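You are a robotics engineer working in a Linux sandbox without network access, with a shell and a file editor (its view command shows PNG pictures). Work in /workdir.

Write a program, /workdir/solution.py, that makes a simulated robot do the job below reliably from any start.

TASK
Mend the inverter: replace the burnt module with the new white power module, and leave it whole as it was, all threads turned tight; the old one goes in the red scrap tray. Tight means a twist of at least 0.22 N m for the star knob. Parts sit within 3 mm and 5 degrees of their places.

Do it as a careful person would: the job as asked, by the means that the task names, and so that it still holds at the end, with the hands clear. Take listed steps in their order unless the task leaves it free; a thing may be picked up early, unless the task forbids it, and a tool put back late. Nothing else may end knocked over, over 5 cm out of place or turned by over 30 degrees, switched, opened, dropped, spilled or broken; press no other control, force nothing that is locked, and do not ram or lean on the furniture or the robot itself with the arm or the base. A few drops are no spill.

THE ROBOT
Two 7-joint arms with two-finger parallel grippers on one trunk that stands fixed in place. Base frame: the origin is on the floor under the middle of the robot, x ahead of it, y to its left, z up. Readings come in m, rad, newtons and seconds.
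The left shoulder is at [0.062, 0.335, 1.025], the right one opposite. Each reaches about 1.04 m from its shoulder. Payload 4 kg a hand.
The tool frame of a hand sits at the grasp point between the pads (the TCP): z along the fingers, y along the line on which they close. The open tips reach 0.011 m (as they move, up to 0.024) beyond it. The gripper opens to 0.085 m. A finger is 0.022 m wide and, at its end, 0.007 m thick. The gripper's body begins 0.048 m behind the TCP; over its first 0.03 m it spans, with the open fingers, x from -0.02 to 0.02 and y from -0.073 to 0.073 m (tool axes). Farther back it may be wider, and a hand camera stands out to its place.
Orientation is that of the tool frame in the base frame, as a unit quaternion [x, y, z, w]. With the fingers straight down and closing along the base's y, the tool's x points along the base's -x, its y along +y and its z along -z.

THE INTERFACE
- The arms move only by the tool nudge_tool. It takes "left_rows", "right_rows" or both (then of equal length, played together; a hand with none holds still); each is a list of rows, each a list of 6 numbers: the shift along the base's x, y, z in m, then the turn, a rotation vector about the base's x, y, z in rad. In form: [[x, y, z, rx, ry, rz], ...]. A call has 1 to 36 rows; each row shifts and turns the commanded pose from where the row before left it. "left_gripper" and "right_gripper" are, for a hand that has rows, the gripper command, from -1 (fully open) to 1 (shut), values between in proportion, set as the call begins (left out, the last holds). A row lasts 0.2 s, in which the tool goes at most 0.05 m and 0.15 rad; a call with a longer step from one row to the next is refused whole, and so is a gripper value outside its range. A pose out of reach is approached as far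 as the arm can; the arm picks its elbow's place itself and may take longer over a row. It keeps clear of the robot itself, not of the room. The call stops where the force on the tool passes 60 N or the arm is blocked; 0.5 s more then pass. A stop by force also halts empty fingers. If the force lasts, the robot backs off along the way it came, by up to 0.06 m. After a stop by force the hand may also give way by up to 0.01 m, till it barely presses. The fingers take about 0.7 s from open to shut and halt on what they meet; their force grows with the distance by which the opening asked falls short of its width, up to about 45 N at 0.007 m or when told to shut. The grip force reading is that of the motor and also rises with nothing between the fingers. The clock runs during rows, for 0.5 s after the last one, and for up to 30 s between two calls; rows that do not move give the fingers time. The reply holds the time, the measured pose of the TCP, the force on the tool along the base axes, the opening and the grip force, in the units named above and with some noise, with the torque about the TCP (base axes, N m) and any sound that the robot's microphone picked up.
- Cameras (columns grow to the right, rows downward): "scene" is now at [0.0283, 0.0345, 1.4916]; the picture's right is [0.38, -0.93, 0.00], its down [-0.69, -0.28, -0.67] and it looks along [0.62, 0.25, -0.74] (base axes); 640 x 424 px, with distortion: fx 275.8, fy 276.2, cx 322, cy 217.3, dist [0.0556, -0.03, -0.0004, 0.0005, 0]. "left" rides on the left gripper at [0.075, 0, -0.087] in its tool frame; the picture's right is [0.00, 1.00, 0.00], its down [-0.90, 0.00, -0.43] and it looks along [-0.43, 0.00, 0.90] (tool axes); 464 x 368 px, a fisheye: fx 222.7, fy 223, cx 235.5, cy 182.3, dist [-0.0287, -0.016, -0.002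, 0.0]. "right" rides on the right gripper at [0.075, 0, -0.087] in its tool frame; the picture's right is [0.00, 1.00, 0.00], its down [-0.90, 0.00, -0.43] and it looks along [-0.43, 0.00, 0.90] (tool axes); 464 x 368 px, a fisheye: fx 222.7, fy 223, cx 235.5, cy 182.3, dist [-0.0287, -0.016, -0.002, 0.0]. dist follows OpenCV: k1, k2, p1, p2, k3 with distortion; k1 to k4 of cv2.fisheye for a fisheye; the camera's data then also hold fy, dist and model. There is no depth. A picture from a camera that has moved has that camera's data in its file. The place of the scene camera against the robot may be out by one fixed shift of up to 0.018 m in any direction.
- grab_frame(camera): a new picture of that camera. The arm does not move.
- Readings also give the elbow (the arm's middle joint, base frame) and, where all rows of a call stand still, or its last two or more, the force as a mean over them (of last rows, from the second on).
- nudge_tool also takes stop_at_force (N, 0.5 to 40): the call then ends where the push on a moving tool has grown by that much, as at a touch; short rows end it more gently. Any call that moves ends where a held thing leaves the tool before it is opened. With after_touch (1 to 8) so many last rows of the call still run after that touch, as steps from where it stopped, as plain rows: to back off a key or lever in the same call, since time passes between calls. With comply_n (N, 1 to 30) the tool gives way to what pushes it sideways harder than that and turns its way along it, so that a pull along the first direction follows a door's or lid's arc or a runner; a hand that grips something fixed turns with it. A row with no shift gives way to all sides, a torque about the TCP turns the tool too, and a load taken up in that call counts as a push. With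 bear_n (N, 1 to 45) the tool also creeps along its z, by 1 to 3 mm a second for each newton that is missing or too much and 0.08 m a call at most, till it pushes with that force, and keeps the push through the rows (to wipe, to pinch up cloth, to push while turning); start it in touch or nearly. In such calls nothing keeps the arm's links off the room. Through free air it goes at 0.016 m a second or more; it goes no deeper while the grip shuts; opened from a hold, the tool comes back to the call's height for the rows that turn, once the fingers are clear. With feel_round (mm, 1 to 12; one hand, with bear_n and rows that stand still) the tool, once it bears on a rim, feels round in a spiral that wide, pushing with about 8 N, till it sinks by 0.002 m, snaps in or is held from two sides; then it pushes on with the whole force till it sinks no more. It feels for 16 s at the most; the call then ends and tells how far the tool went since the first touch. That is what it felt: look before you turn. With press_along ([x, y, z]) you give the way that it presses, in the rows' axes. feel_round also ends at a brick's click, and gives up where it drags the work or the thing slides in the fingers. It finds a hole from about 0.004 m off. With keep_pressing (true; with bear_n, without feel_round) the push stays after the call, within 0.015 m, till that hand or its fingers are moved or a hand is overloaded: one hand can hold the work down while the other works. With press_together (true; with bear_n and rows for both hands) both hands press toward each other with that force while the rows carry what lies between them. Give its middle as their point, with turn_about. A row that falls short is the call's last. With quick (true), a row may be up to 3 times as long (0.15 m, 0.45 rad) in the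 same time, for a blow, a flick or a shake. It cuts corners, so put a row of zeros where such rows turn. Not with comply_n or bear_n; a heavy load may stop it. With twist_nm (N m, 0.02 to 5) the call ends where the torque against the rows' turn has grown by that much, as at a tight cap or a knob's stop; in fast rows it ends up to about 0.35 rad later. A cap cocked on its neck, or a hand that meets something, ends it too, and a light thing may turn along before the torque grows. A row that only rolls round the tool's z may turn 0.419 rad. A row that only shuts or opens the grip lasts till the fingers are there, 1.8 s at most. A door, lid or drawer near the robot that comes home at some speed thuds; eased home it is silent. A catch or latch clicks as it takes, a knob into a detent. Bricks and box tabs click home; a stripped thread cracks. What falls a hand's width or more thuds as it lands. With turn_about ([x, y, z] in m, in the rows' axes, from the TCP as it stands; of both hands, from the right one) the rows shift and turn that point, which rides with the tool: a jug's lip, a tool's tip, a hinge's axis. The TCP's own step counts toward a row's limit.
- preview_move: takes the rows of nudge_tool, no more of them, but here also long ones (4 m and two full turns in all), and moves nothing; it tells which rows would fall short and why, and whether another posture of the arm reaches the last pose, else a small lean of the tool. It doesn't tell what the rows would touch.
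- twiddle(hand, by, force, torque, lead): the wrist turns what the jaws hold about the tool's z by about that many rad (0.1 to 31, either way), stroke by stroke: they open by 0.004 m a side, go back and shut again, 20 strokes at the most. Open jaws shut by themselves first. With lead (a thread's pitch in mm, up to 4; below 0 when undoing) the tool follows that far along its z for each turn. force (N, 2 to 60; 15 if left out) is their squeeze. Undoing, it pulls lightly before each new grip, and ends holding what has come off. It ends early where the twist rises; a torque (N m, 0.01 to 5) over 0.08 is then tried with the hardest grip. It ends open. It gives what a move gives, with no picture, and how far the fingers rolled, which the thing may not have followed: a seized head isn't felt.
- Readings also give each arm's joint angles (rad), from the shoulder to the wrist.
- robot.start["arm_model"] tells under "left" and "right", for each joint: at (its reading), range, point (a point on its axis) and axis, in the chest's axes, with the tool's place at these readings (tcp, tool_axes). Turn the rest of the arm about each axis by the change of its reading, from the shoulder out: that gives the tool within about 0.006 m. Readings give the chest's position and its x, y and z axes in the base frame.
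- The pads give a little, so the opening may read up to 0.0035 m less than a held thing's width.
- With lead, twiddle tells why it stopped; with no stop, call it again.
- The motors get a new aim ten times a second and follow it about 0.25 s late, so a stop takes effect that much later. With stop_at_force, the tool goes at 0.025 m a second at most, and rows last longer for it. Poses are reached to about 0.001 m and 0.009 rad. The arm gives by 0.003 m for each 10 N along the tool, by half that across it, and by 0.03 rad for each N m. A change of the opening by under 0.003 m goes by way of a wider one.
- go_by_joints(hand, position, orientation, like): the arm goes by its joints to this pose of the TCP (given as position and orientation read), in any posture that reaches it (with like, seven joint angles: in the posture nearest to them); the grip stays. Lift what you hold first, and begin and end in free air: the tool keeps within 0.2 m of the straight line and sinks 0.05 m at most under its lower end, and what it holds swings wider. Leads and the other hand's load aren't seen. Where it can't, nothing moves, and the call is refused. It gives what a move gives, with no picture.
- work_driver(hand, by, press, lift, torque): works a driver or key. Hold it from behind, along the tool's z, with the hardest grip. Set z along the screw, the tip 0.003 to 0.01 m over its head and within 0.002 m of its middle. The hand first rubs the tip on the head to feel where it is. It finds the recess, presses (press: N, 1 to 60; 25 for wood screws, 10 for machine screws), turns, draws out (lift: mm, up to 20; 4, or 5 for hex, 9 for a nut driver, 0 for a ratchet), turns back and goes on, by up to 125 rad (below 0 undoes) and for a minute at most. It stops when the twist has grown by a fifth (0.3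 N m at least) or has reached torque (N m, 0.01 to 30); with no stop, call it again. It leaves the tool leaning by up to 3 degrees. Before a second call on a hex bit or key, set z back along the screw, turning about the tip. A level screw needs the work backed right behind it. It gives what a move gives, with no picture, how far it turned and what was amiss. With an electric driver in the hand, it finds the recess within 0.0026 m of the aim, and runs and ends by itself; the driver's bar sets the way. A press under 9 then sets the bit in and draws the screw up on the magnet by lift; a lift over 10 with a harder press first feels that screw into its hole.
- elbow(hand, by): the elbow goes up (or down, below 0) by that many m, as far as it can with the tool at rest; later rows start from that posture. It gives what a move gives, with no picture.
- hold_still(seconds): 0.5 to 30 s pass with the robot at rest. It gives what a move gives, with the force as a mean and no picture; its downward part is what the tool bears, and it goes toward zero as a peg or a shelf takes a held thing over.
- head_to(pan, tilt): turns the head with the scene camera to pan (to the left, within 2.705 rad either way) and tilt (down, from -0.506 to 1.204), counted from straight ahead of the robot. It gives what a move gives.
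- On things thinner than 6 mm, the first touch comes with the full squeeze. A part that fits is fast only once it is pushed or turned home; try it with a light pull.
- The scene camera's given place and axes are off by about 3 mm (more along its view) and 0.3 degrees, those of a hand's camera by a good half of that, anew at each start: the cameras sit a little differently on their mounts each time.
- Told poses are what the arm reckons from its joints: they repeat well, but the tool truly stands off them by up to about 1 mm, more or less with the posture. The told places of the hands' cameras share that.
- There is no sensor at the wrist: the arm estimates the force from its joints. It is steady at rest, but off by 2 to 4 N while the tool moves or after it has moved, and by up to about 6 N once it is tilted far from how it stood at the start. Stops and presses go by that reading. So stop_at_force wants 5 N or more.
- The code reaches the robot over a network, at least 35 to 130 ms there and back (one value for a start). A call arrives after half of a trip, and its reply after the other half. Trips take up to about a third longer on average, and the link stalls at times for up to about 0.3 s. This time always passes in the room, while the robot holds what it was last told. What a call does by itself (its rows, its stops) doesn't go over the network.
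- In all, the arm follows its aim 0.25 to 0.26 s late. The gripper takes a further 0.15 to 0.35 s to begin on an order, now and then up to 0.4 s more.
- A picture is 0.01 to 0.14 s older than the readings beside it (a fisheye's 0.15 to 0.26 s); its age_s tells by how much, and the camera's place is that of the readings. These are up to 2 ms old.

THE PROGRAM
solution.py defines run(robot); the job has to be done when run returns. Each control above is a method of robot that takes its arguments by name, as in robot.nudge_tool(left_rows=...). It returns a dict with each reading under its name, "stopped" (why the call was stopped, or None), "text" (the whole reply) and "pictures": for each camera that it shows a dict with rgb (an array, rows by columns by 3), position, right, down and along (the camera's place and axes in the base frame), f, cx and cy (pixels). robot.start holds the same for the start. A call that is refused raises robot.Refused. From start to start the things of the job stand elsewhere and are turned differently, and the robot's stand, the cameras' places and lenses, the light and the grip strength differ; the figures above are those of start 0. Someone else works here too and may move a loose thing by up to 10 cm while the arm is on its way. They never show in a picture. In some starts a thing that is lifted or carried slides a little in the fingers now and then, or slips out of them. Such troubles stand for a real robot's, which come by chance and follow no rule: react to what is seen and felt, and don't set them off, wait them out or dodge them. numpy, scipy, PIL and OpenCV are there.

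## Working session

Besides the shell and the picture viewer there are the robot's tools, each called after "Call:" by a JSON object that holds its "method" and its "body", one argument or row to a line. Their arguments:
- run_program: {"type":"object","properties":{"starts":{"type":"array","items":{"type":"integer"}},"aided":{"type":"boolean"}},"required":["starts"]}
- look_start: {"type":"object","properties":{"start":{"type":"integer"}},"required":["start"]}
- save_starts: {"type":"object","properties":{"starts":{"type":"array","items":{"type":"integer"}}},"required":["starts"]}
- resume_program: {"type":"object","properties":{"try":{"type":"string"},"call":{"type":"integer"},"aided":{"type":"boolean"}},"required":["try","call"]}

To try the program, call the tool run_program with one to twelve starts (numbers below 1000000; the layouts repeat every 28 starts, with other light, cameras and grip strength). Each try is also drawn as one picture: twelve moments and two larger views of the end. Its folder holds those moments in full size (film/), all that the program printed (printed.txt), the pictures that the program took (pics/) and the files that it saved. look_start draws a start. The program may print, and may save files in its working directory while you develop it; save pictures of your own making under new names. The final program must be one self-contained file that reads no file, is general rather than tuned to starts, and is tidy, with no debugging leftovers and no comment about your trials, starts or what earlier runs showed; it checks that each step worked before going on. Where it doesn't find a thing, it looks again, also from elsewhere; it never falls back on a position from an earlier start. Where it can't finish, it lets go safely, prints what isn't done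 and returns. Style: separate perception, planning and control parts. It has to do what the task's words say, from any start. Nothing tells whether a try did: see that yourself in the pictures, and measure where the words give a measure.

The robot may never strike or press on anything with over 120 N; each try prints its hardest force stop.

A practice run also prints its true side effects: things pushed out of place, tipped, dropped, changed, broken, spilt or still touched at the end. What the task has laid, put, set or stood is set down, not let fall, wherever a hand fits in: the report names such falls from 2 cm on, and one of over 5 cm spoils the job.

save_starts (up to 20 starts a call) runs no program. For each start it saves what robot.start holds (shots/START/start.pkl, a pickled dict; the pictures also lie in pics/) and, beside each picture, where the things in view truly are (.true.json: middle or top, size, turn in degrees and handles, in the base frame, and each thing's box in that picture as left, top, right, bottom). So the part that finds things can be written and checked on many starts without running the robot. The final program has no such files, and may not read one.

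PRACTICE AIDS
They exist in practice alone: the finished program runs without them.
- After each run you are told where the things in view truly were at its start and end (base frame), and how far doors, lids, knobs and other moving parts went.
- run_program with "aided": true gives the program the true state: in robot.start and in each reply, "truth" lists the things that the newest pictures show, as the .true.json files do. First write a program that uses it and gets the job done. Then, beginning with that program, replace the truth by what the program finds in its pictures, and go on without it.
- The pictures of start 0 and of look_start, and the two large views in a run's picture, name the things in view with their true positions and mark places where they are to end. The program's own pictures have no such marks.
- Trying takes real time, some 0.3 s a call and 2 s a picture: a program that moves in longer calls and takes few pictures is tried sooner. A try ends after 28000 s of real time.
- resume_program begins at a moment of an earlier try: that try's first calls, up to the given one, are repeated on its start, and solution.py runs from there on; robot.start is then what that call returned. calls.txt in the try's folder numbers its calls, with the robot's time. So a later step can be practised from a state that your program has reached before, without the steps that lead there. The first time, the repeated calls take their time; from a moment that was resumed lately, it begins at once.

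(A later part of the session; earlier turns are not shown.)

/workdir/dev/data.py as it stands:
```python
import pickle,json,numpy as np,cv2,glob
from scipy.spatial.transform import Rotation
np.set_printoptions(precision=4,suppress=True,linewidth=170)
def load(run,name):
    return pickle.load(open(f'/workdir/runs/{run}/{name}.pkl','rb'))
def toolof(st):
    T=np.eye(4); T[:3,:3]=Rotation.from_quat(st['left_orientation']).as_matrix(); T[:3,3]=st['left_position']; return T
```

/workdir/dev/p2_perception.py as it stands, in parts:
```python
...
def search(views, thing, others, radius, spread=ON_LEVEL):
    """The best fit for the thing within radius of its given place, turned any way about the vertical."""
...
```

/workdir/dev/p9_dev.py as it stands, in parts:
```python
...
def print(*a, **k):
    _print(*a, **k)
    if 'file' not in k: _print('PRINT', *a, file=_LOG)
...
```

View /tmp/o.png

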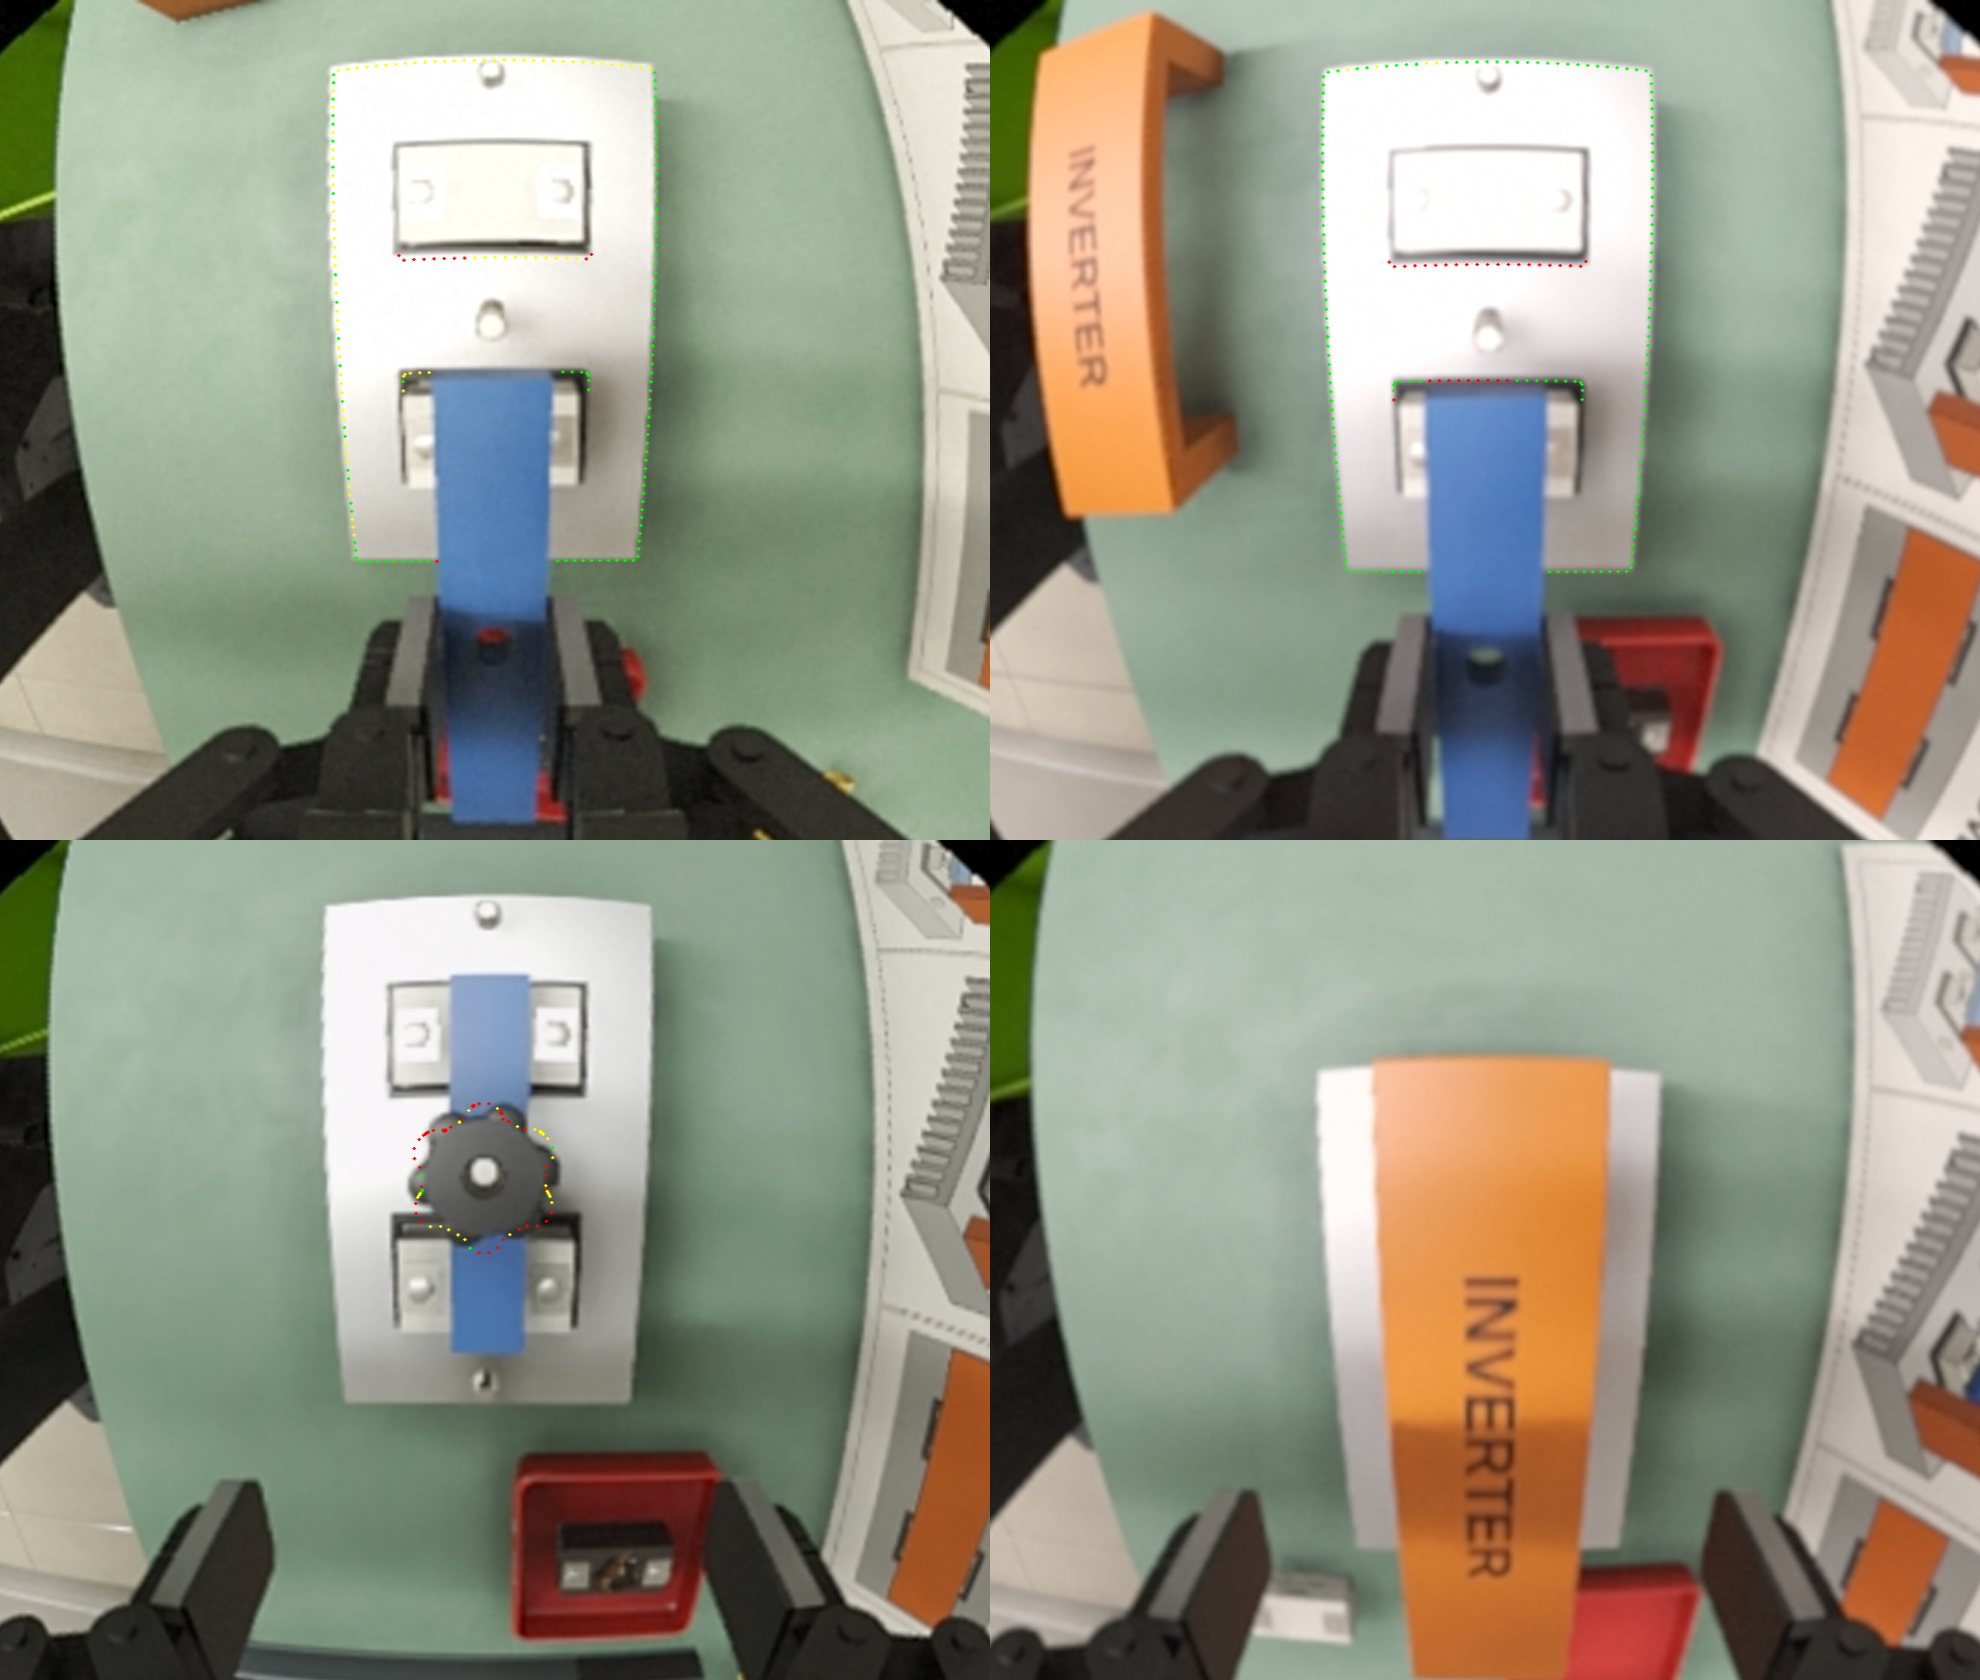

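View /workdir/runs/017_start10/film.png

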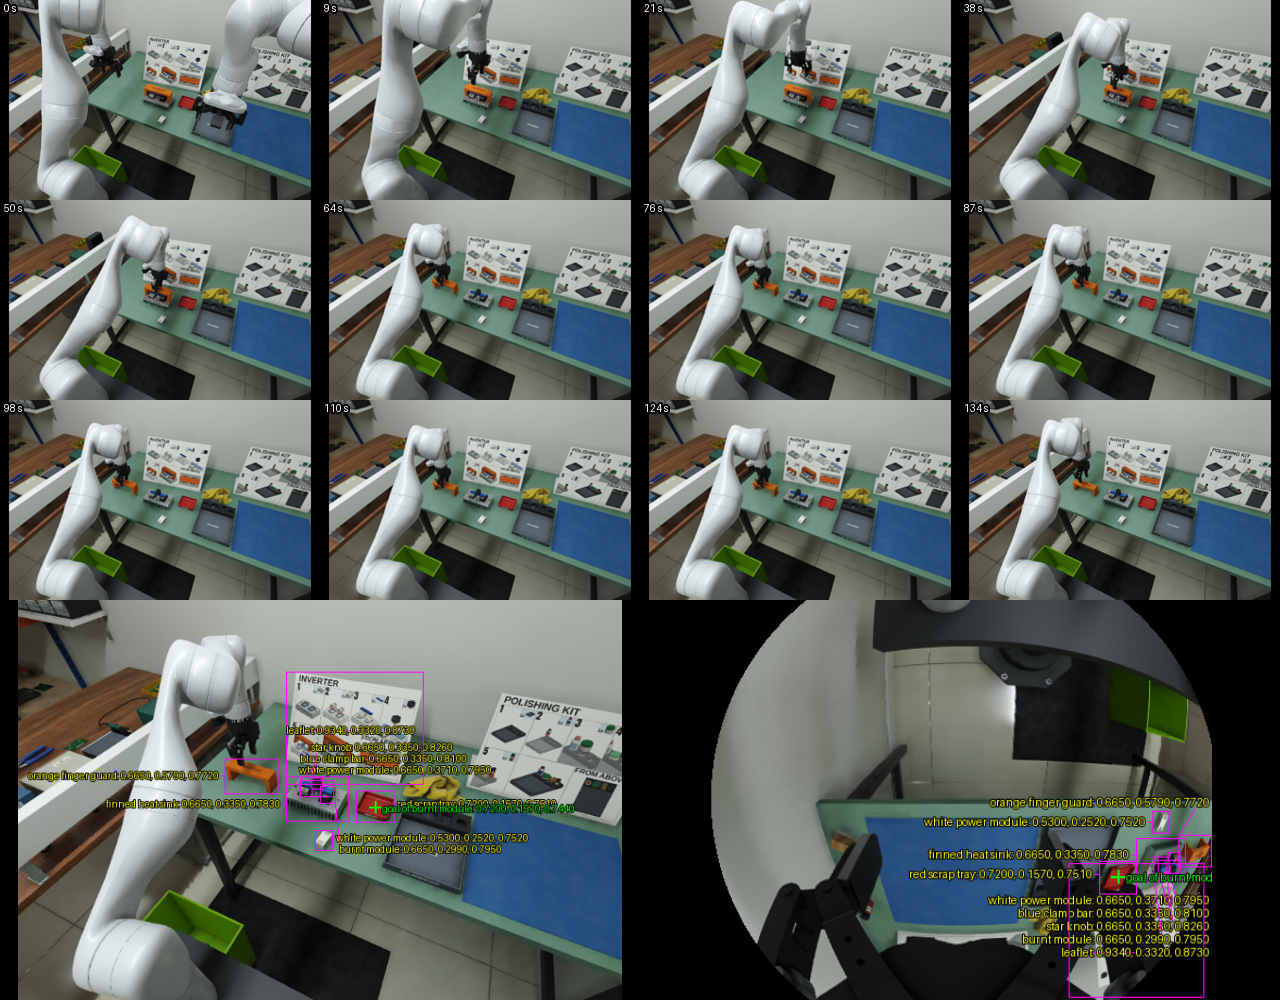

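```bash
cd /workdir && grep -h "heard\|click" runs/0{09,10,11,12,13}*/printed.txt runs/0{09,10,11,12,13}*/calls.txt 2>/dev/null | cut -c1-200 | head -5; grep -c feel_round runs/017_start*/log.txt | tr '\n' ' '; echo; for s in 4 6 8 11 12 13 14 15 16 17 26; do echo -n "$s: "; awk '/== do /{d=$3} /set_down/{printf "%s %.1f; ", substr(d,length(d)-4), $3*1000} /allow_for_slide/{printf "[%s] ", prev} {prev=$(NF-4)"/"$(NF-2)"/"$NF}' runs/017_start$s/log.txt; echo; done; grep -h -A8 "== verify" runs/017_start*/log.txt | grep fit_pose | grep -v "heat sink" | cut -c16-160
```

```text
runs/017_start10/log.txt:0 runs/017_start11/log.txt:0 runs/017_start12/log.txt:1 runs/017_start13/log.txt:0 runs/017_start14/log.txt:0 runs/017_start15/log.txt:0 runs/017_start16/log.txt:1 runs/017_start17/log.txt:0 runs/017_start26/log.txt:0 runs/017_start4/log.txt:1 runs/017_start6/log.txt:0 runs/017_start8/log.txt:0 
4: 
6: 
8: 
11: 
12: 
13: 
14: 
15: 
16: 
17: 
26: 
new module [665.7 299.  782.9] yaw 0.2 tilt 0.0 moved [-0.1  0.1  0.  -0.  -0.   3.5] vis 0.82 conf 0.11 ref 0.00 
new module [664.  298.2 782.3] yaw -0.2 tilt 0.0 moved [ 0.3  0.8  0.  -0.  -0.   6.8] vis 0.82 conf 0.13 ref 0.00 
clamp bar [665.  333.8 804.3] yaw -90.1 tilt 0.0 moved [ 0.6  0.9  0.  -0.  -0.   7.8] vis 1.00 conf 0.95 ref 0.01 
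new module [665.  250.2 782.9] yaw -0.2 tilt 0.0 moved [-0.2  0.9  0.  -0.   0.  -1.5] vis 0.82 conf 0.09 ref 0.00 
new module [664.  247.5 781.9] yaw -179.9 tilt 0.0 moved [-0.2  0.3  0.  -0.   0.   0.5] vis 0.82 conf 0.13 ref 0.00 
clamp bar [663.5 284.1 803.9] yaw -89.6 tilt 0.0 moved [-0.6  0.7 -0.   0.   0.   4.5] vis 1.00 conf 0.95 ref 0.02 
new module [665.6 297.4 781.6] yaw -0.5 tilt 0.0 moved [ 0.2  0.1  0.  -0.  -0.  -4.7] vis 0.82 conf 0.09 ref 0.00 
clamp bar [666.5 334.1 803.6] yaw -90.4 tilt 0.0 moved [ 0.9  0.7 -0.   0.   0.  -2.4] vis 1.00 conf 0.96 ref 0.02 
new module [665.3 299.9 781.9] yaw -0.4 tilt 0.0 moved [ 0.2  0.6  0.  -0.   0.  -1.1] vis 0.82 conf 0.16 ref 0.00 
clamp bar [666.7 335.6 803.9] yaw -90.5 tilt 0.0 moved [ 0.8  0.4 -0.   0.   0.  -4. ] vis 1.00 conf 0.95 ref 0.02 
new module [665.7 298.5 782.5] yaw -0.1 tilt 0.0 moved [ 0.2  0.1  0.  -0.   0.  -1. ] vis 0.82 conf 0.18 ref 0.00 
clamp bar [666.  333.8 804.5] yaw -90.1 tilt 0.0 moved [ 0.4 -0.4  0.  -0.   0.  -2.8] vis 1.00 conf 0.92 ref 0.05 
new module [665.4 250.2 781. ] yaw -0.5 tilt 0.0 moved [ 0.2  0.5  0.  -0.  -0.  -6.2] vis 0.82 conf 0.13 ref 0.00 
clamp bar [666.6 285.7 803. ] yaw -90.2 tilt 0.0 moved [ 0.9  0.6  0.  -0.  -0.  -0.8] vis 1.00 conf 0.88 ref 0.07 
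new module [664.6 299.2 782.2] yaw -0.6 tilt 0.0 moved [ 0.1  1.2  0.  -0.   0.   3.1] vis 0.82 conf 0.09 ref 0.00 
clamp bar [665.8 335.1 804.2] yaw -90.7 tilt 0.0 moved [ 1.   0.4 -0.   0.  -0.   0.9] vis 1.00 conf 0.85 ref 0.10 
new module [666.  299.1 782.2] yaw 179.8 tilt 0.0 moved [ 0.   0.3  0.  -0.   0.  -3.9] vis 0.82 conf 0.13 ref 0.00 
clamp bar [666.9 335.6 804.2] yaw -90.0 tilt 0.0 moved [ 0.8  0.7 -0.   0.   0.  -1.2] vis 1.00 conf 0.98 ref 0.02 
new module [665.5 247.7 782. ] yaw -0.8 tilt 0.0 moved [ -0.2  -0.1   0.   -0.    0.  -11. ] vis 0.82 conf 0.20 ref 0.00 
clamp bar [666.4 283.6 804. ] yaw -90.5 tilt 0.0 moved [ 0.7 -0.4  0.  -0.   0.  -5.1] vis 1.00 conf 0.98 ref 0.01 awk: cmd. line:1: (FILENAME=runs/017_start4/log.txt FNR=1) fatal: attempt to access field -1
awk: cmd. line:1: (FILENAME=runs/017_start6/log.txt FNR=1) fatal: attempt to access field -1
awk: cmd. line:1: (FILENAME=runs/017_start8/log.txt FNR=1) fatal: attempt to access field -1
awk: cmd. line:1: (FILENAME=runs/017_start11/log.txt FNR=1) fatal: attempt to access field -1
awk: cmd. line:1: (FILENAME=runs/017_start12/log.txt FNR=1) fatal: attempt to access field -1
awk: cmd. line:1: (FILENAME=runs/017_start13/log.txt FNR=1) fatal: attempt to access field -1
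awk: cmd. line:1: (FILENAME=runs/017_start14/log.txt FNR=1) fatal: attempt to access field -1
awk: cmd. line:1: (FILENAME=runs/017_start15/log.txt FNR=1) fatal: attempt to access field -1
awk: cmd. line:1: (FILENAME=runs/017_start16/log.txt FNR=1) fatal: attempt to access field -1
awk: cmd. line:1: (FILENAME=runs/017_start17/log.txt FNR=1) fatal: attempt to access field -1
awk: cmd. line:1: (FILENAME=runs/017_start26/log.txt FNR=1) fatal: attempt to access field -1
```

```bash
cd /workdir && ls runs | tr '\n' ' '; grep -l "left_gripper" runs/009*/solution.py >/dev/null; tail -25 runs/009_start0/printed.txt | cut -c1-220
```

```text
002_start1 004_start0 005_start0 006_start0 007_start0 008_start0 009_start0 010_start0 011_start0 012_start0 013_start0 014_start1 014_start11 014_start2 014_start23 014_start3 014_start5 014_start7 014_start9 015_start0 015_start11 015_start2 015_start26 015_start3 015_start7 016_start0 016_start26 017_start10 017_start11 017_start12 017_start13 017_start14 017_start15 017_start16 017_start17 017_start26 017_start4 017_start6 017_start8 OFF knob [0. 0.] t 479.5 p [0.6654, 0.3336, 0.8532] rv [ -0.4  -0.1 -90. ] F [1.1, -1.0, 2.6] T [0.23, 0.33, -0.02] w 0.032 gf 44.6 stop stopped in row 8 (left hand): the force on the tool changed by as much as was asked
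  up t 480.4 p [0.6651, 0.3341, 0.8622] rv [ -0.3  -0.1 -90.2] F [0.7, -0.8, -1.6] T [0.18, 0.08, 0.07] w 0.032 gf 44.2 stop None pics []
  pre t 481.4 p [0.6663, 0.3356, 0.8624] rv [  0.1   0.  -90. ] F [0.5, 0.0, -0.6] T [0.05, 0.09, 0.01] w 0.032 gf 44.4 stop None pics []
OFF knob [1. 0.] t 483.4 p [0.6658, 0.3349, 0.8578] rv [  0.1   0.  -90. ] F [-0.3, 0.1, 0.6] T [0.04, 0.22, -0.04] w 0.032 gf 44.3 stop stopped in row 7 (left hand): the force on the tool changed by as much as was asked
  up t 484.1 p [0.6661, 0.3349, 0.8619] rv [  0.1   0.  -90. ] F [0.7, -0.2, -1.2] T [0.04, 0.08, -0.03] w 0.032 gf 44.5 stop None pics []
  pre t 485.1 p [0.6669, 0.3356, 0.8615] rv [  0.1   0.1 -90. ] F [0.4, 0.2, 0.2] T [-0.13, 0.08, 0.03] w 0.032 gf 44.4 stop None pics []
OFF knob [2. 0.] t 487.0 p [0.6672, 0.3357, 0.8577] rv [  0.1   0.1 -90. ] F [0.0, 0.9, 2.4] T [0.02, -0.02, 0.1] w 0.032 gf 44.1 stop stopped in row 7 (left hand): the force on the tool changed by as much as was asked; 
  up t 487.8 p [0.6672, 0.3355, 0.8619] rv [  0.1   0.1 -90. ] F [0.2, -0.1, 1.0] T [0.07, -0.02, 0.06] w 0.032 gf 44.5 stop None pics []
  pre t 488.7 p [0.6678, 0.3346, 0.8615] rv [  0.1   0.  -90. ] F [-0.6, -0.2, 2.1] T [0.04, 0.01, 0.08] w 0.032 gf 44.2 stop None pics []
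OFF knob [3. 0.] t 490.7 p [0.6681, 0.3348, 0.8578] rv [  0.1   0.1 -90. ] F [0.3, -1.8, 2.5] T [0.36, 0.08, 0.06] w 0.032 gf 44.2 stop stopped in row 7 (left hand): the force on the tool changed by as much as was asked;
  up t 491.5 p [0.6674, 0.3343, 0.8614] rv [  0.1   0.1 -90. ] F [0.6, -2.2, -0.5] T [0.34, 0.16, -0.11] w 0.032 gf 44.6 stop None pics []
  pre t 492.6 p [0.6629, 0.3349, 0.862] rv [ -0.1  -0.4 -90. ] F [0.3, -0.7, 0.0] T [0.1, 0.13, -0.11] w 0.032 gf 44.5 stop None pics []
OFF knob [-2.  0.] t 495.1 p [0.6643, 0.3337, 0.8531] rv [ -0.4  -0.3 -90.1] F [1.9, -1.7, 2.7] T [0.13, 0.04, 0.08] w 0.032 gf 44.3 stop stopped in row 8 (left hand): the force on the tool changed by as much as was aske
  up t 496.0 p [0.6636, 0.3355, 0.8629] rv [  0.   -0.5 -90.2] F [0.4, 0.8, -0.9] T [-0.09, -0.02, 0.03] w 0.032 gf 44.5 stop None pics []
  pre t 496.9 p [0.6639, 0.338, 0.8622] rv [ -0.1   0.3 -90.2] F [0.6, -1.3, 0.3] T [0.18, 0.08, 0.0] w 0.032 gf 44.2 stop None pics []
OFF knob [0. 2.] t 499.0 p [0.6639, 0.3382, 0.8577] rv [  0.    0.1 -90.2] F [0.4, -1.1, 1.1] T [0.05, 0.19, 0.1] w 0.032 gf 44.4 stop stopped in row 7 (left hand): the force on the tool changed by as much as was asked; 
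  up t 499.7 p [0.6639, 0.338, 0.8621] rv [  0.1   0.1 -90.2] F [0.5, -1.0, -1.3] T [0.05, 0.03, 0.01] w 0.032 gf 44.0 stop None pics []
  pre t 500.8 p [0.6647, 0.3379, 0.8617] rv [  0.    0.1 -90. ] F [-0.1, -1.5, 0.7] T [0.24, 0.04, -0.01] w 0.032 gf 44.0 stop None pics []
OFF knob [0. 3.] t 502.8 p [0.6648, 0.3383, 0.8579] rv [  0.1   0.  -90. ] F [-0.3, -1.7, 3.7] T [0.3, -0.08, 0.01] w 0.032 gf 43.5 stop stopped in row 7 (left hand): the force on the tool changed by as much as was asked
  up t 503.6 p [0.6648, 0.3379, 0.8618] rv [  0.3  -0.1 -90. ] F [-0.3, -2.0, -0.5] T [0.31, -0.12, -0.04] w 0.032 gf 44.2 stop None pics []
  pre t 504.7 p [0.6645, 0.3324, 0.8615] rv [  0.3  -0.1 -90.2] F [0.5, -0.3, -0.2] T [0.11, 0.17, -0.05] w 0.032 gf 44.1 stop None pics []
OFF knob [ 0. -2.] t 506.7 p [0.6647, 0.3328, 0.8578] rv [  0.1   0.  -90. ] F [1.1, -2.0, 1.1] T [0.33, 0.2, -0.03] w 0.032 gf 44.3 stop stopped in row 7 (left hand): the force on the tool changed by as much as was aske
  up t 507.5 p [0.665, 0.3328, 0.8621] rv [  0.3  -0.1 -90. ] F [1.3, -1.9, -1.8] T [0.33, 0.15, -0.02] w 0.032 gf 44.3 stop None pics []
   T star knob [0.665, 0.334, 0.843] -150.0 1 [0.831, 0.854]
   T finned heat sink [0.659, 0.336, 0.783] -90.0 0 [0.74, 0.827]
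```

```bash
cd /workdir && cat > dev/summ.py <<'E'
import sys,glob,re
for f in sorted(glob.glob(f'/workdir/runs/{sys.argv[1]}/log.txt')):
    out=[];prev=''
    for l in open(f):
        if l.startswith('== do'): out.append('|'+''.join(w[0] for w in l.split()[2].split('_'))+':')
        elif 'set_down =' in l: out.append('%.1f'%(float(l.split()[2])*1e3))
        elif 'allow_for_slide' in l:
            m=re.search(r'moved \[(.*?)\].*conf (\S+)',prev)
            out.append('[s%s c%s]'%(m[1].split()[2],m[2]) if m else '[s?]')
        elif l.startswith('PRINT'): out.append('<'+l[6:].strip().replace('; trying again','')[:70]+'>')
        elif l.startswith('== hunt'): out.append('HUNT')
        elif 'Traceback' in l: out.append('CRASH')
        if 'feel_round' in l: out.append('FEEL'+(re.search(r'touch: (\[.*?\])',l) or [0,''])[1])
        if 'twist_nm=0.' in l: out.append('W'+re.search(r'row (\d+)|$',l)[0])
        for h in re.findall(r'heard: ([a-z, ]*)',l): out.append(h.upper())
        if 'passed its limit' in l or 'blocked' in l: out.append('FORCESTOP')
        if 'left the tool' in l: out.append('SLIP')
        prev=l
    print(f.split('/')[-2],' '.join(out))
E
python3 dev/summ.py '017*'
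```

```text
017_start10 |s: |tog: POP 14.0 14.1 13.9 13.8 13.9 <Stopped: there is no room on the bench for the guard. Not done: take o> 13.9 13.8 13.8 13.8 13.6
017_start11 |s: |tog: POP -0.3 |tok: 3.6 |tob: 0.2 |fbm: |sbm: -0.0 |fnm: [s0.8 c0.43] 0.9 |fb: HUNT CRASH [s?]
017_start12 |s: |tog: POP 0.1 |tok: 1.5 |tob: -0.0 |fbm: |sbm: 0.1 |fnm: [s-0.4 c0.58] 4.4 FEEL[-0.0022, -0.0017, -0.0047] |fb: [s0.3 c0.98] 0.1 |fk: [s0.4 c0.94] 0.0 |tk: Wrow 7 <tighten knob: it is not tight yet> Wrow 7 <tighten knob: it is not tight yet> Wrow 3 <tighten knob: it is not tight yet> Wrow 3 <tighten knob: it is not tight yet> Wrow 3 <tighten knob: it is not tight yet> <Stopped: it went wrong too often. Not done: tighten knob, fit guard>
017_start13 |s: HUNT |tog: POP -0.1 |tok: 3.8 |tob: -0.4 |fbm: |sbm: -0.1 |fnm: [s0.3 c0.54] 0.5 |fb: HUNT CRASH [s?]
017_start14 |s: |tog: POP -0.1 |tok: 1.3 |tob: 0.0 |fbm: |sbm: 0.1 |fnm: [s1.9 c0.50] 1.8 |fb: [s0.2 c0.85] 0.2 |fk: [s0.3 c0.77] 0.3 |tk: Wrow 2 <tighten knob: it is not tight yet> Wrow 3 <tighten knob: it is not tight yet> Wrow 3 <tighten knob: it is not tight yet> Wrow 3 <tighten knob: it is not tight yet> Wrow 3 <tighten knob: it is not tight yet> <Stopped: it went wrong too often. Not done: tighten knob, fit guard>
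017_start15 |s: |tog: POP -0.0 |tok: 0.7 |tob: 0.3 |fbm: |sbm: -0.1 |fnm: [s1.6 c0.52] 1.4 |fb: [s0.2 c1.00] 0.1 |fk: [s0.4 c0.91] 0.2 <fit knob: it did not run down its thread> HUNT CRASH [s?]
017_start16 |s: HUNT |tog: POP -0.2 |tok: 0.6 |tob: 0.2 |fbm: |sbm: 0.0 |fnm: [s0.6 c0.58] 5.2 FEEL[0.0001, 0.0001, -0.0042] |fb: [s-0.4 c1.00] -0.2 |fk: [s-0. c0.74] -0.4 <fit knob: it did not run down its thread> HUNT CRASH [s?]
017_start17 |s: |tog: POP -0.1 |tok: 2.0 |tob: 0.0 |fbm: |sbm: 0.3 |fnm: HUNT [s0.9 c0.64] 1.0 |fb: [s0.3 c0.98] 0.2 |fk: [s0.1 c0.89] -0.4 <fit knob: it did not run down its thread> HUNT CRASH [s?]
017_start26 |s: |tog: POP -0.3 |tok: 1.1 |tob: 0.3 |fbm: |sbm: 0.1 |fnm: [s-3.5 c0.44] -0.3 |fb: [s0.7 c0.92] 0.5 |fk: [s0.3 c0.90] 0.2 <fit knob: it did not run down its thread> HUNT CRASH [s?]
017_start4 |s: HUNT |tog: POP -0.1 |tok: 1.5 |tob: -0.0 |fbm: |sbm: -0.2 |fnm: [s0.1 c0.52] 5.1 FEEL[-0.0023, -0.0008, -0.0046] |fb: [s-0.3 c1.00] -0.2 |fk: [s0.3 c0.86] 0.2 <fit knob: it did not run down its thread> HUNT CRASH [s?]
017_start6 |s: |tog: POP -0.2 |tok: 1.9 |tob: -0.2 |fbm: |sbm: -0.3 |fnm: [s1.5 c0.56] 1.4 |fb: [s3.3 c0.90] 3.4 |fk: <fit knob: the fingers did not close on it> HUNT [s0.1 c0.94] -0.2 <fit knob: it did not run down its thread> HUNT CRASH [s?]
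017_start8 |s: |tog: POP -0.4 |tok: 2.0 |tob: 0.0 |fbm: |sbm: -0.2 |fnm: [s0.5 c0.56] 0.6 |fb: [s0.2 c1.00] 0.2 |fk: [s0.6 c0.89] 0.4 |tk: Wrow 9 <tighten knob: it is not tight yet> Wrow 3 <tighten knob: it is not tight yet> Wrow 3 <tighten knob: it is not tight yet> Wrow 3 <tighten knob: it is not tight yet> Wrow 3 <tighten knob: it is not tight yet> <Stopped: it went wrong too often. Not done: tighten knob, fit guard>
```

```bash
cd /workdir && for s in 4 12 16 8; do echo "## $s"; awk '/== do fit_new_module/{f=1} /== do fit_bar/{f=0} f' runs/017_start$s/log.txt | sed -n '/== fit_in/,/== verify/p' | sed -E 's/nudge_tool left_rows=//; s/PIC (white[^;]*; white[^;]*);.*(finned[^;]*).*/PIC \1 \2/; s/w 0.0[0-9]* F/F/; s/Tz.*j7 -?[0-9.]*//' | cut -c1-170 | head -13; done
```

```text
## 4
== fit_in
106 t419 15x sum [119.   95.5 108.9] 57.4 -> [665.9 279.2 899.1] yaw -90.3 tilt 0.1 F [0.3, 1.7, -2.8]   
107 PIC white [0.665, 0.371] 0.783 y-90.0 t0; white [0.666, 0.28] 0.868 y-90.0 t0 finned [0.665, 0.335] 0.74 y-90.0 t0
      fit_pose heat sink [666.2 334.9 739.2] yaw -90.3 tilt 0.0 moved [ 0.2  0.2  0.   0.  -0.  -1.2] vis 0.77 conf 0.93 ref 0.05 
      fit_pose new module [665.9 278.7 867.7] yaw -1.0 tilt 0.3 moved [-0.   0.   0.1 -0.  -0.  -0. ] vis 0.69 conf 0.52 ref 0.02 
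      allow_for_slide = None [-0.4 -0.  31.4] yaw 90.7 tilt 0.4
108 t420 3x sum [ 0.3 20.   0. ] 0.7 -> [666.2 299.9 899.4] yaw -89.4 tilt 0.3 F [-0.7, -0.2, -1.9]   
109 t424 14x sum [ -0.   -0.2 -63.2] -0.1 stop_at_force=15 -> [666.3 299.1 835.7] yaw -89.4 tilt 0.4 F [0.1, 0.1, -0.1]   
110 t425 3x sum [-0.1  0.2 -9.8] -0.1 stop_at_force=15 -> [666.4 299.2 825.9] yaw -89.4 tilt 0.4 F [0.1, -0.3, -1.3]   
111 t427 7x sum [ -0.1   0.1 -24.4] -0.1 stop_at_force=7.0 -> [666.5 299.4 818.9] yaw -89.7 tilt 0.6 F [0.5, -0.6, 0.8]  stopped in row 5: TOUCH 
112 t428 5x sum [  0.    0.  -17.4] 0.0 stop_at_force=7.0 -> [666.3 299.2 818.6] yaw -89.8 tilt 0.5 F [-0.7, -1.2, 0.0]  stopped in row 3: TOUCH 
      set_down = 0.005054792236288141 
113 t438 3x sum [0. 0. 0.] 0.0 bear_n=8 feel_round=4 -> [663.7 298.5 813.8] yaw -90.6 tilt 0.5 F [-1.1, 0.0, 0.4]  stopped in row 3: it sank and bears again, or is held f
## 12
== fit_in
100 t402 13x sum [ 61.9 144.  108.9] 31.8 -> [665.5 278.6 899.2] yaw -90.2 tilt 0.3 F [-0.5, -0.1, -0.2]   
101 PIC white [0.665, 0.371] 0.783 y-90.0 t0; white [0.666, 0.279] 0.869 y90.0 t0 finned [0.665, 0.335] 0.74 y-90.0 t0
      fit_pose heat sink [665.5 334.1 739.3] yaw -89.9 tilt 0.0 moved [ 0.1  0.2 -0.  -0.  -0.   0.6] vis 0.77 conf 0.97 ref 0.03 
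      fit_pose new module [665.5 277.7 867.7] yaw -0.3 tilt 0.3 moved [-0.   0.  -0.4 -0.  -0.  -0. ] vis 0.69 conf 0.58 ref 0.00 
      allow_for_slide = None [-0.8  0.  31.5] yaw 90.1 tilt 0.5
102 t404 3x sum [ 0.3 20.3  0. ] 0.3 -> [665.6 298.9 899.2] yaw -89.7 tilt 0.3 F [-0.1, 0.3, 0.9]   
103 t407 14x sum [  0.1   0.1 -63. ] -0.0 stop_at_force=15 -> [665.7 299.1 836.5] yaw -89.7 tilt 0.7 F [0.1, 0.6, 1.3]   
104 t409 4x sum [  0.    0.  -10.1] -0.0 stop_at_force=15 -> [665.8 299.2 826.3] yaw -89.7 tilt 0.7 F [-0.5, 0.2, 1.3]   
105 t410 7x sum [ -0.   -0.  -24.5] -0.0 stop_at_force=7.0 -> [666.  299.  818.3] yaw -89.8 tilt 0.4 F [-1.3, -0.1, 1.3]  stopped in row 5: TOUCH 
106 t412 5x sum [  0.    0.  -16.6] 0.0 stop_at_force=7.0 -> [665.8 298.9 818.1] yaw -89.8 tilt 0.3 F [-1.7, 0.1, 1.6]  stopped in row 3: TOUCH 
      set_down = 0.0043592100357145 
107 t421 3x sum [0. 0. 0.] 0.0 bear_n=8 feel_round=4 -> [663.8 297.3 813.3] yaw -90.8 tilt 0.3 F [-3.0, 0.2, 2.6]  stopped in row 3: it sank and bears again, or is held f
## 16
== fit_in
104 t403 14x sum [117.9 139.  108.9] -35.3 -> [665.2 281.  898.9] yaw -90.4 tilt 0.3 F [-0.6, 0.5, -1.2]   
105 PIC white [0.665, 0.371] 0.783 y-90.0 t0; white [0.665, 0.281] 0.869 y89.0 t0 finned [0.665, 0.335] 0.74 y-90.0 t0
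      fit_pose heat sink [666.3 335.2 738.9] yaw -90.4 tilt 0.0 moved [ 1.  -0.2  0.   0.  -0.  -2.4] vis 0.81 conf 0.91 ref 0.08 
      fit_pose new module [665.4 281.1 868.7] yaw -0.4 tilt 0.1 moved [ 0.   0.   0.6 -0.  -0.  -0. ] vis 0.73 conf 0.58 ref 0.00 
      allow_for_slide = None [ 0.1  0.  30.2] yaw 90.0 tilt 0.3
106 t405 3x sum [ 0.7 18.4  0. ] -0.1 -> [665.5 299.7 898.8] yaw -90.4 tilt 0.3 F [1.2, -0.2, 0.9]   
107 t408 14x sum [  0.2  -0.3 -64.2] 0.0 stop_at_force=15 -> [666.  298.7 835.2] yaw -90.4 tilt 0.3 F [0.4, -0.1, -0.6]   
108 t410 4x sum [ -0.1   0.2 -10.3] 0.0 stop_at_force=15 -> [665.3 298.5 824.9] yaw -90.4 tilt 0.3 F [0.7, 0.3, -0.2]   
109 t411 7x sum [  0.3   0.3 -24.6] 0.0 stop_at_force=7.0 -> [665.4 298.3 817.6] yaw -90.3 tilt 0.5 F [0.2, 0.2, 0.5]  stopped in row 5: TOUCH 
110 t412 5x sum [  0.    0.  -17.4] 0.0 stop_at_force=7.0 -> [665.3 298.3 817.4] yaw -90.3 tilt 0.4 F [-0.2, 0.3, 0.1]  stopped in row 3: TOUCH 
      set_down = 0.005239219805679995 
111 t420 3x sum [0. 0. 0.] 0.0 bear_n=8 feel_round=4 -> [665.2 298.5 812.8] yaw -90.1 tilt 0.5 F [0.3, 1.8, 0.3]  stopped in row 3: it sank and bears again, or is held fr
## 8
== fit_in
99 t401 12x sum [128.9  37.8 108.9] 28.7 -> [665.6 229.7 899. ] yaw -90.2 tilt 0.3 F [0.3, -1.8, -0.9]   
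100 PIC white [0.665, 0.321] 0.783 y-90.0 t0; white [0.665, 0.23] 0.869 y90.0 t0 finned [0.665, 0.285] 0.74 y-90.0 t0
      fit_pose heat sink [665.3 283.7 739. ] yaw -90.2 tilt 0.0 moved [-0.6 -0.2 -0.  -0.  -0.  -1.1] vis 0.77 conf 0.97 ref 0.02 
      fit_pose new module [665.4 229.3 868.3] yaw 0.1 tilt 0.5 moved [-0.   0.   0.5 -0.  -0.  -0. ] vis 0.69 conf 0.56 ref 0.02 
      allow_for_slide = None [-0.4 -0.  30.7] yaw 89.7 tilt 0.2
101 t403 3x sum [-0.6 18.7  0. ] -0.4 -> [665.6 248.1 898.8] yaw -90.3 tilt 0.3 F [0.5, -2.7, 0.1]   
102 t406 14x sum [ -0.3  -0.  -63.7] -0.1 stop_at_force=15 -> [665.1 248.2 835.6] yaw -90.3 tilt 0.3 F [0.5, -2.3, 0.1]   
103 t408 4x sum [ -0.   -0.1 -10.2] -0.1 stop_at_force=15 -> [665.1 247.8 824.9] yaw -90.6 tilt 0.3 F [2.0, -2.3, -0.7]   
104 t410 7x sum [ -0.    0.1 -24.3] 0.1 stop_at_force=7.0 -> [665.1 248.  813.3] yaw -90.5 tilt 0.1 F [1.9, -1.9, 0.0]  stopped in row 6: TOUCH 
105 t411 4x sum [  0.    0.  -12.6] 0.0 stop_at_force=7.0 -> [665.1 248.1 813.3] yaw -90.6 tilt 0.3 F [2.1, -1.7, 0.2]  stopped in row 3: TOUCH 
      set_down = 0.0005641880935668524 
106 t412 1x sum [0. 0. 0.] 0.0 left_gripper=-0.55 -> [665.  248.1 813.3] yaw -90.6 tilt 0.1 F [2.3, -2.1, -0.5]   
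```

```bash
cd /workdir && wc -l dev/*.py && cat dev/build.sh
```

```text
   21 dev/colstat.py
    7 dev/data.py
   46 dev/lib.py
   14 dev/mont.py
  236 dev/p1_geometry.py
  325 dev/p2_perception.py
  133 dev/p3_planning.py
  128 dev/p4_control.py
  419 dev/p5_job.py
   62 dev/p9_dev.py
   19 dev/summ.py
   52 dev/vis.py
   10 dev/zoom.py
 1472 total
#!/bin/bash
# build.sh dev|final
cd /workdir/dev; cat p1_geometry.py p2_perception.py p3_planning.py p4_control.py p5_job.py > ../solution.py
[ "$1" = dev ] && cat p9_dev.py >> ../solution.py
python3 -m py_compile ../solution.py && wc -l ../solution.py; rm -rf ../__pycache__
```

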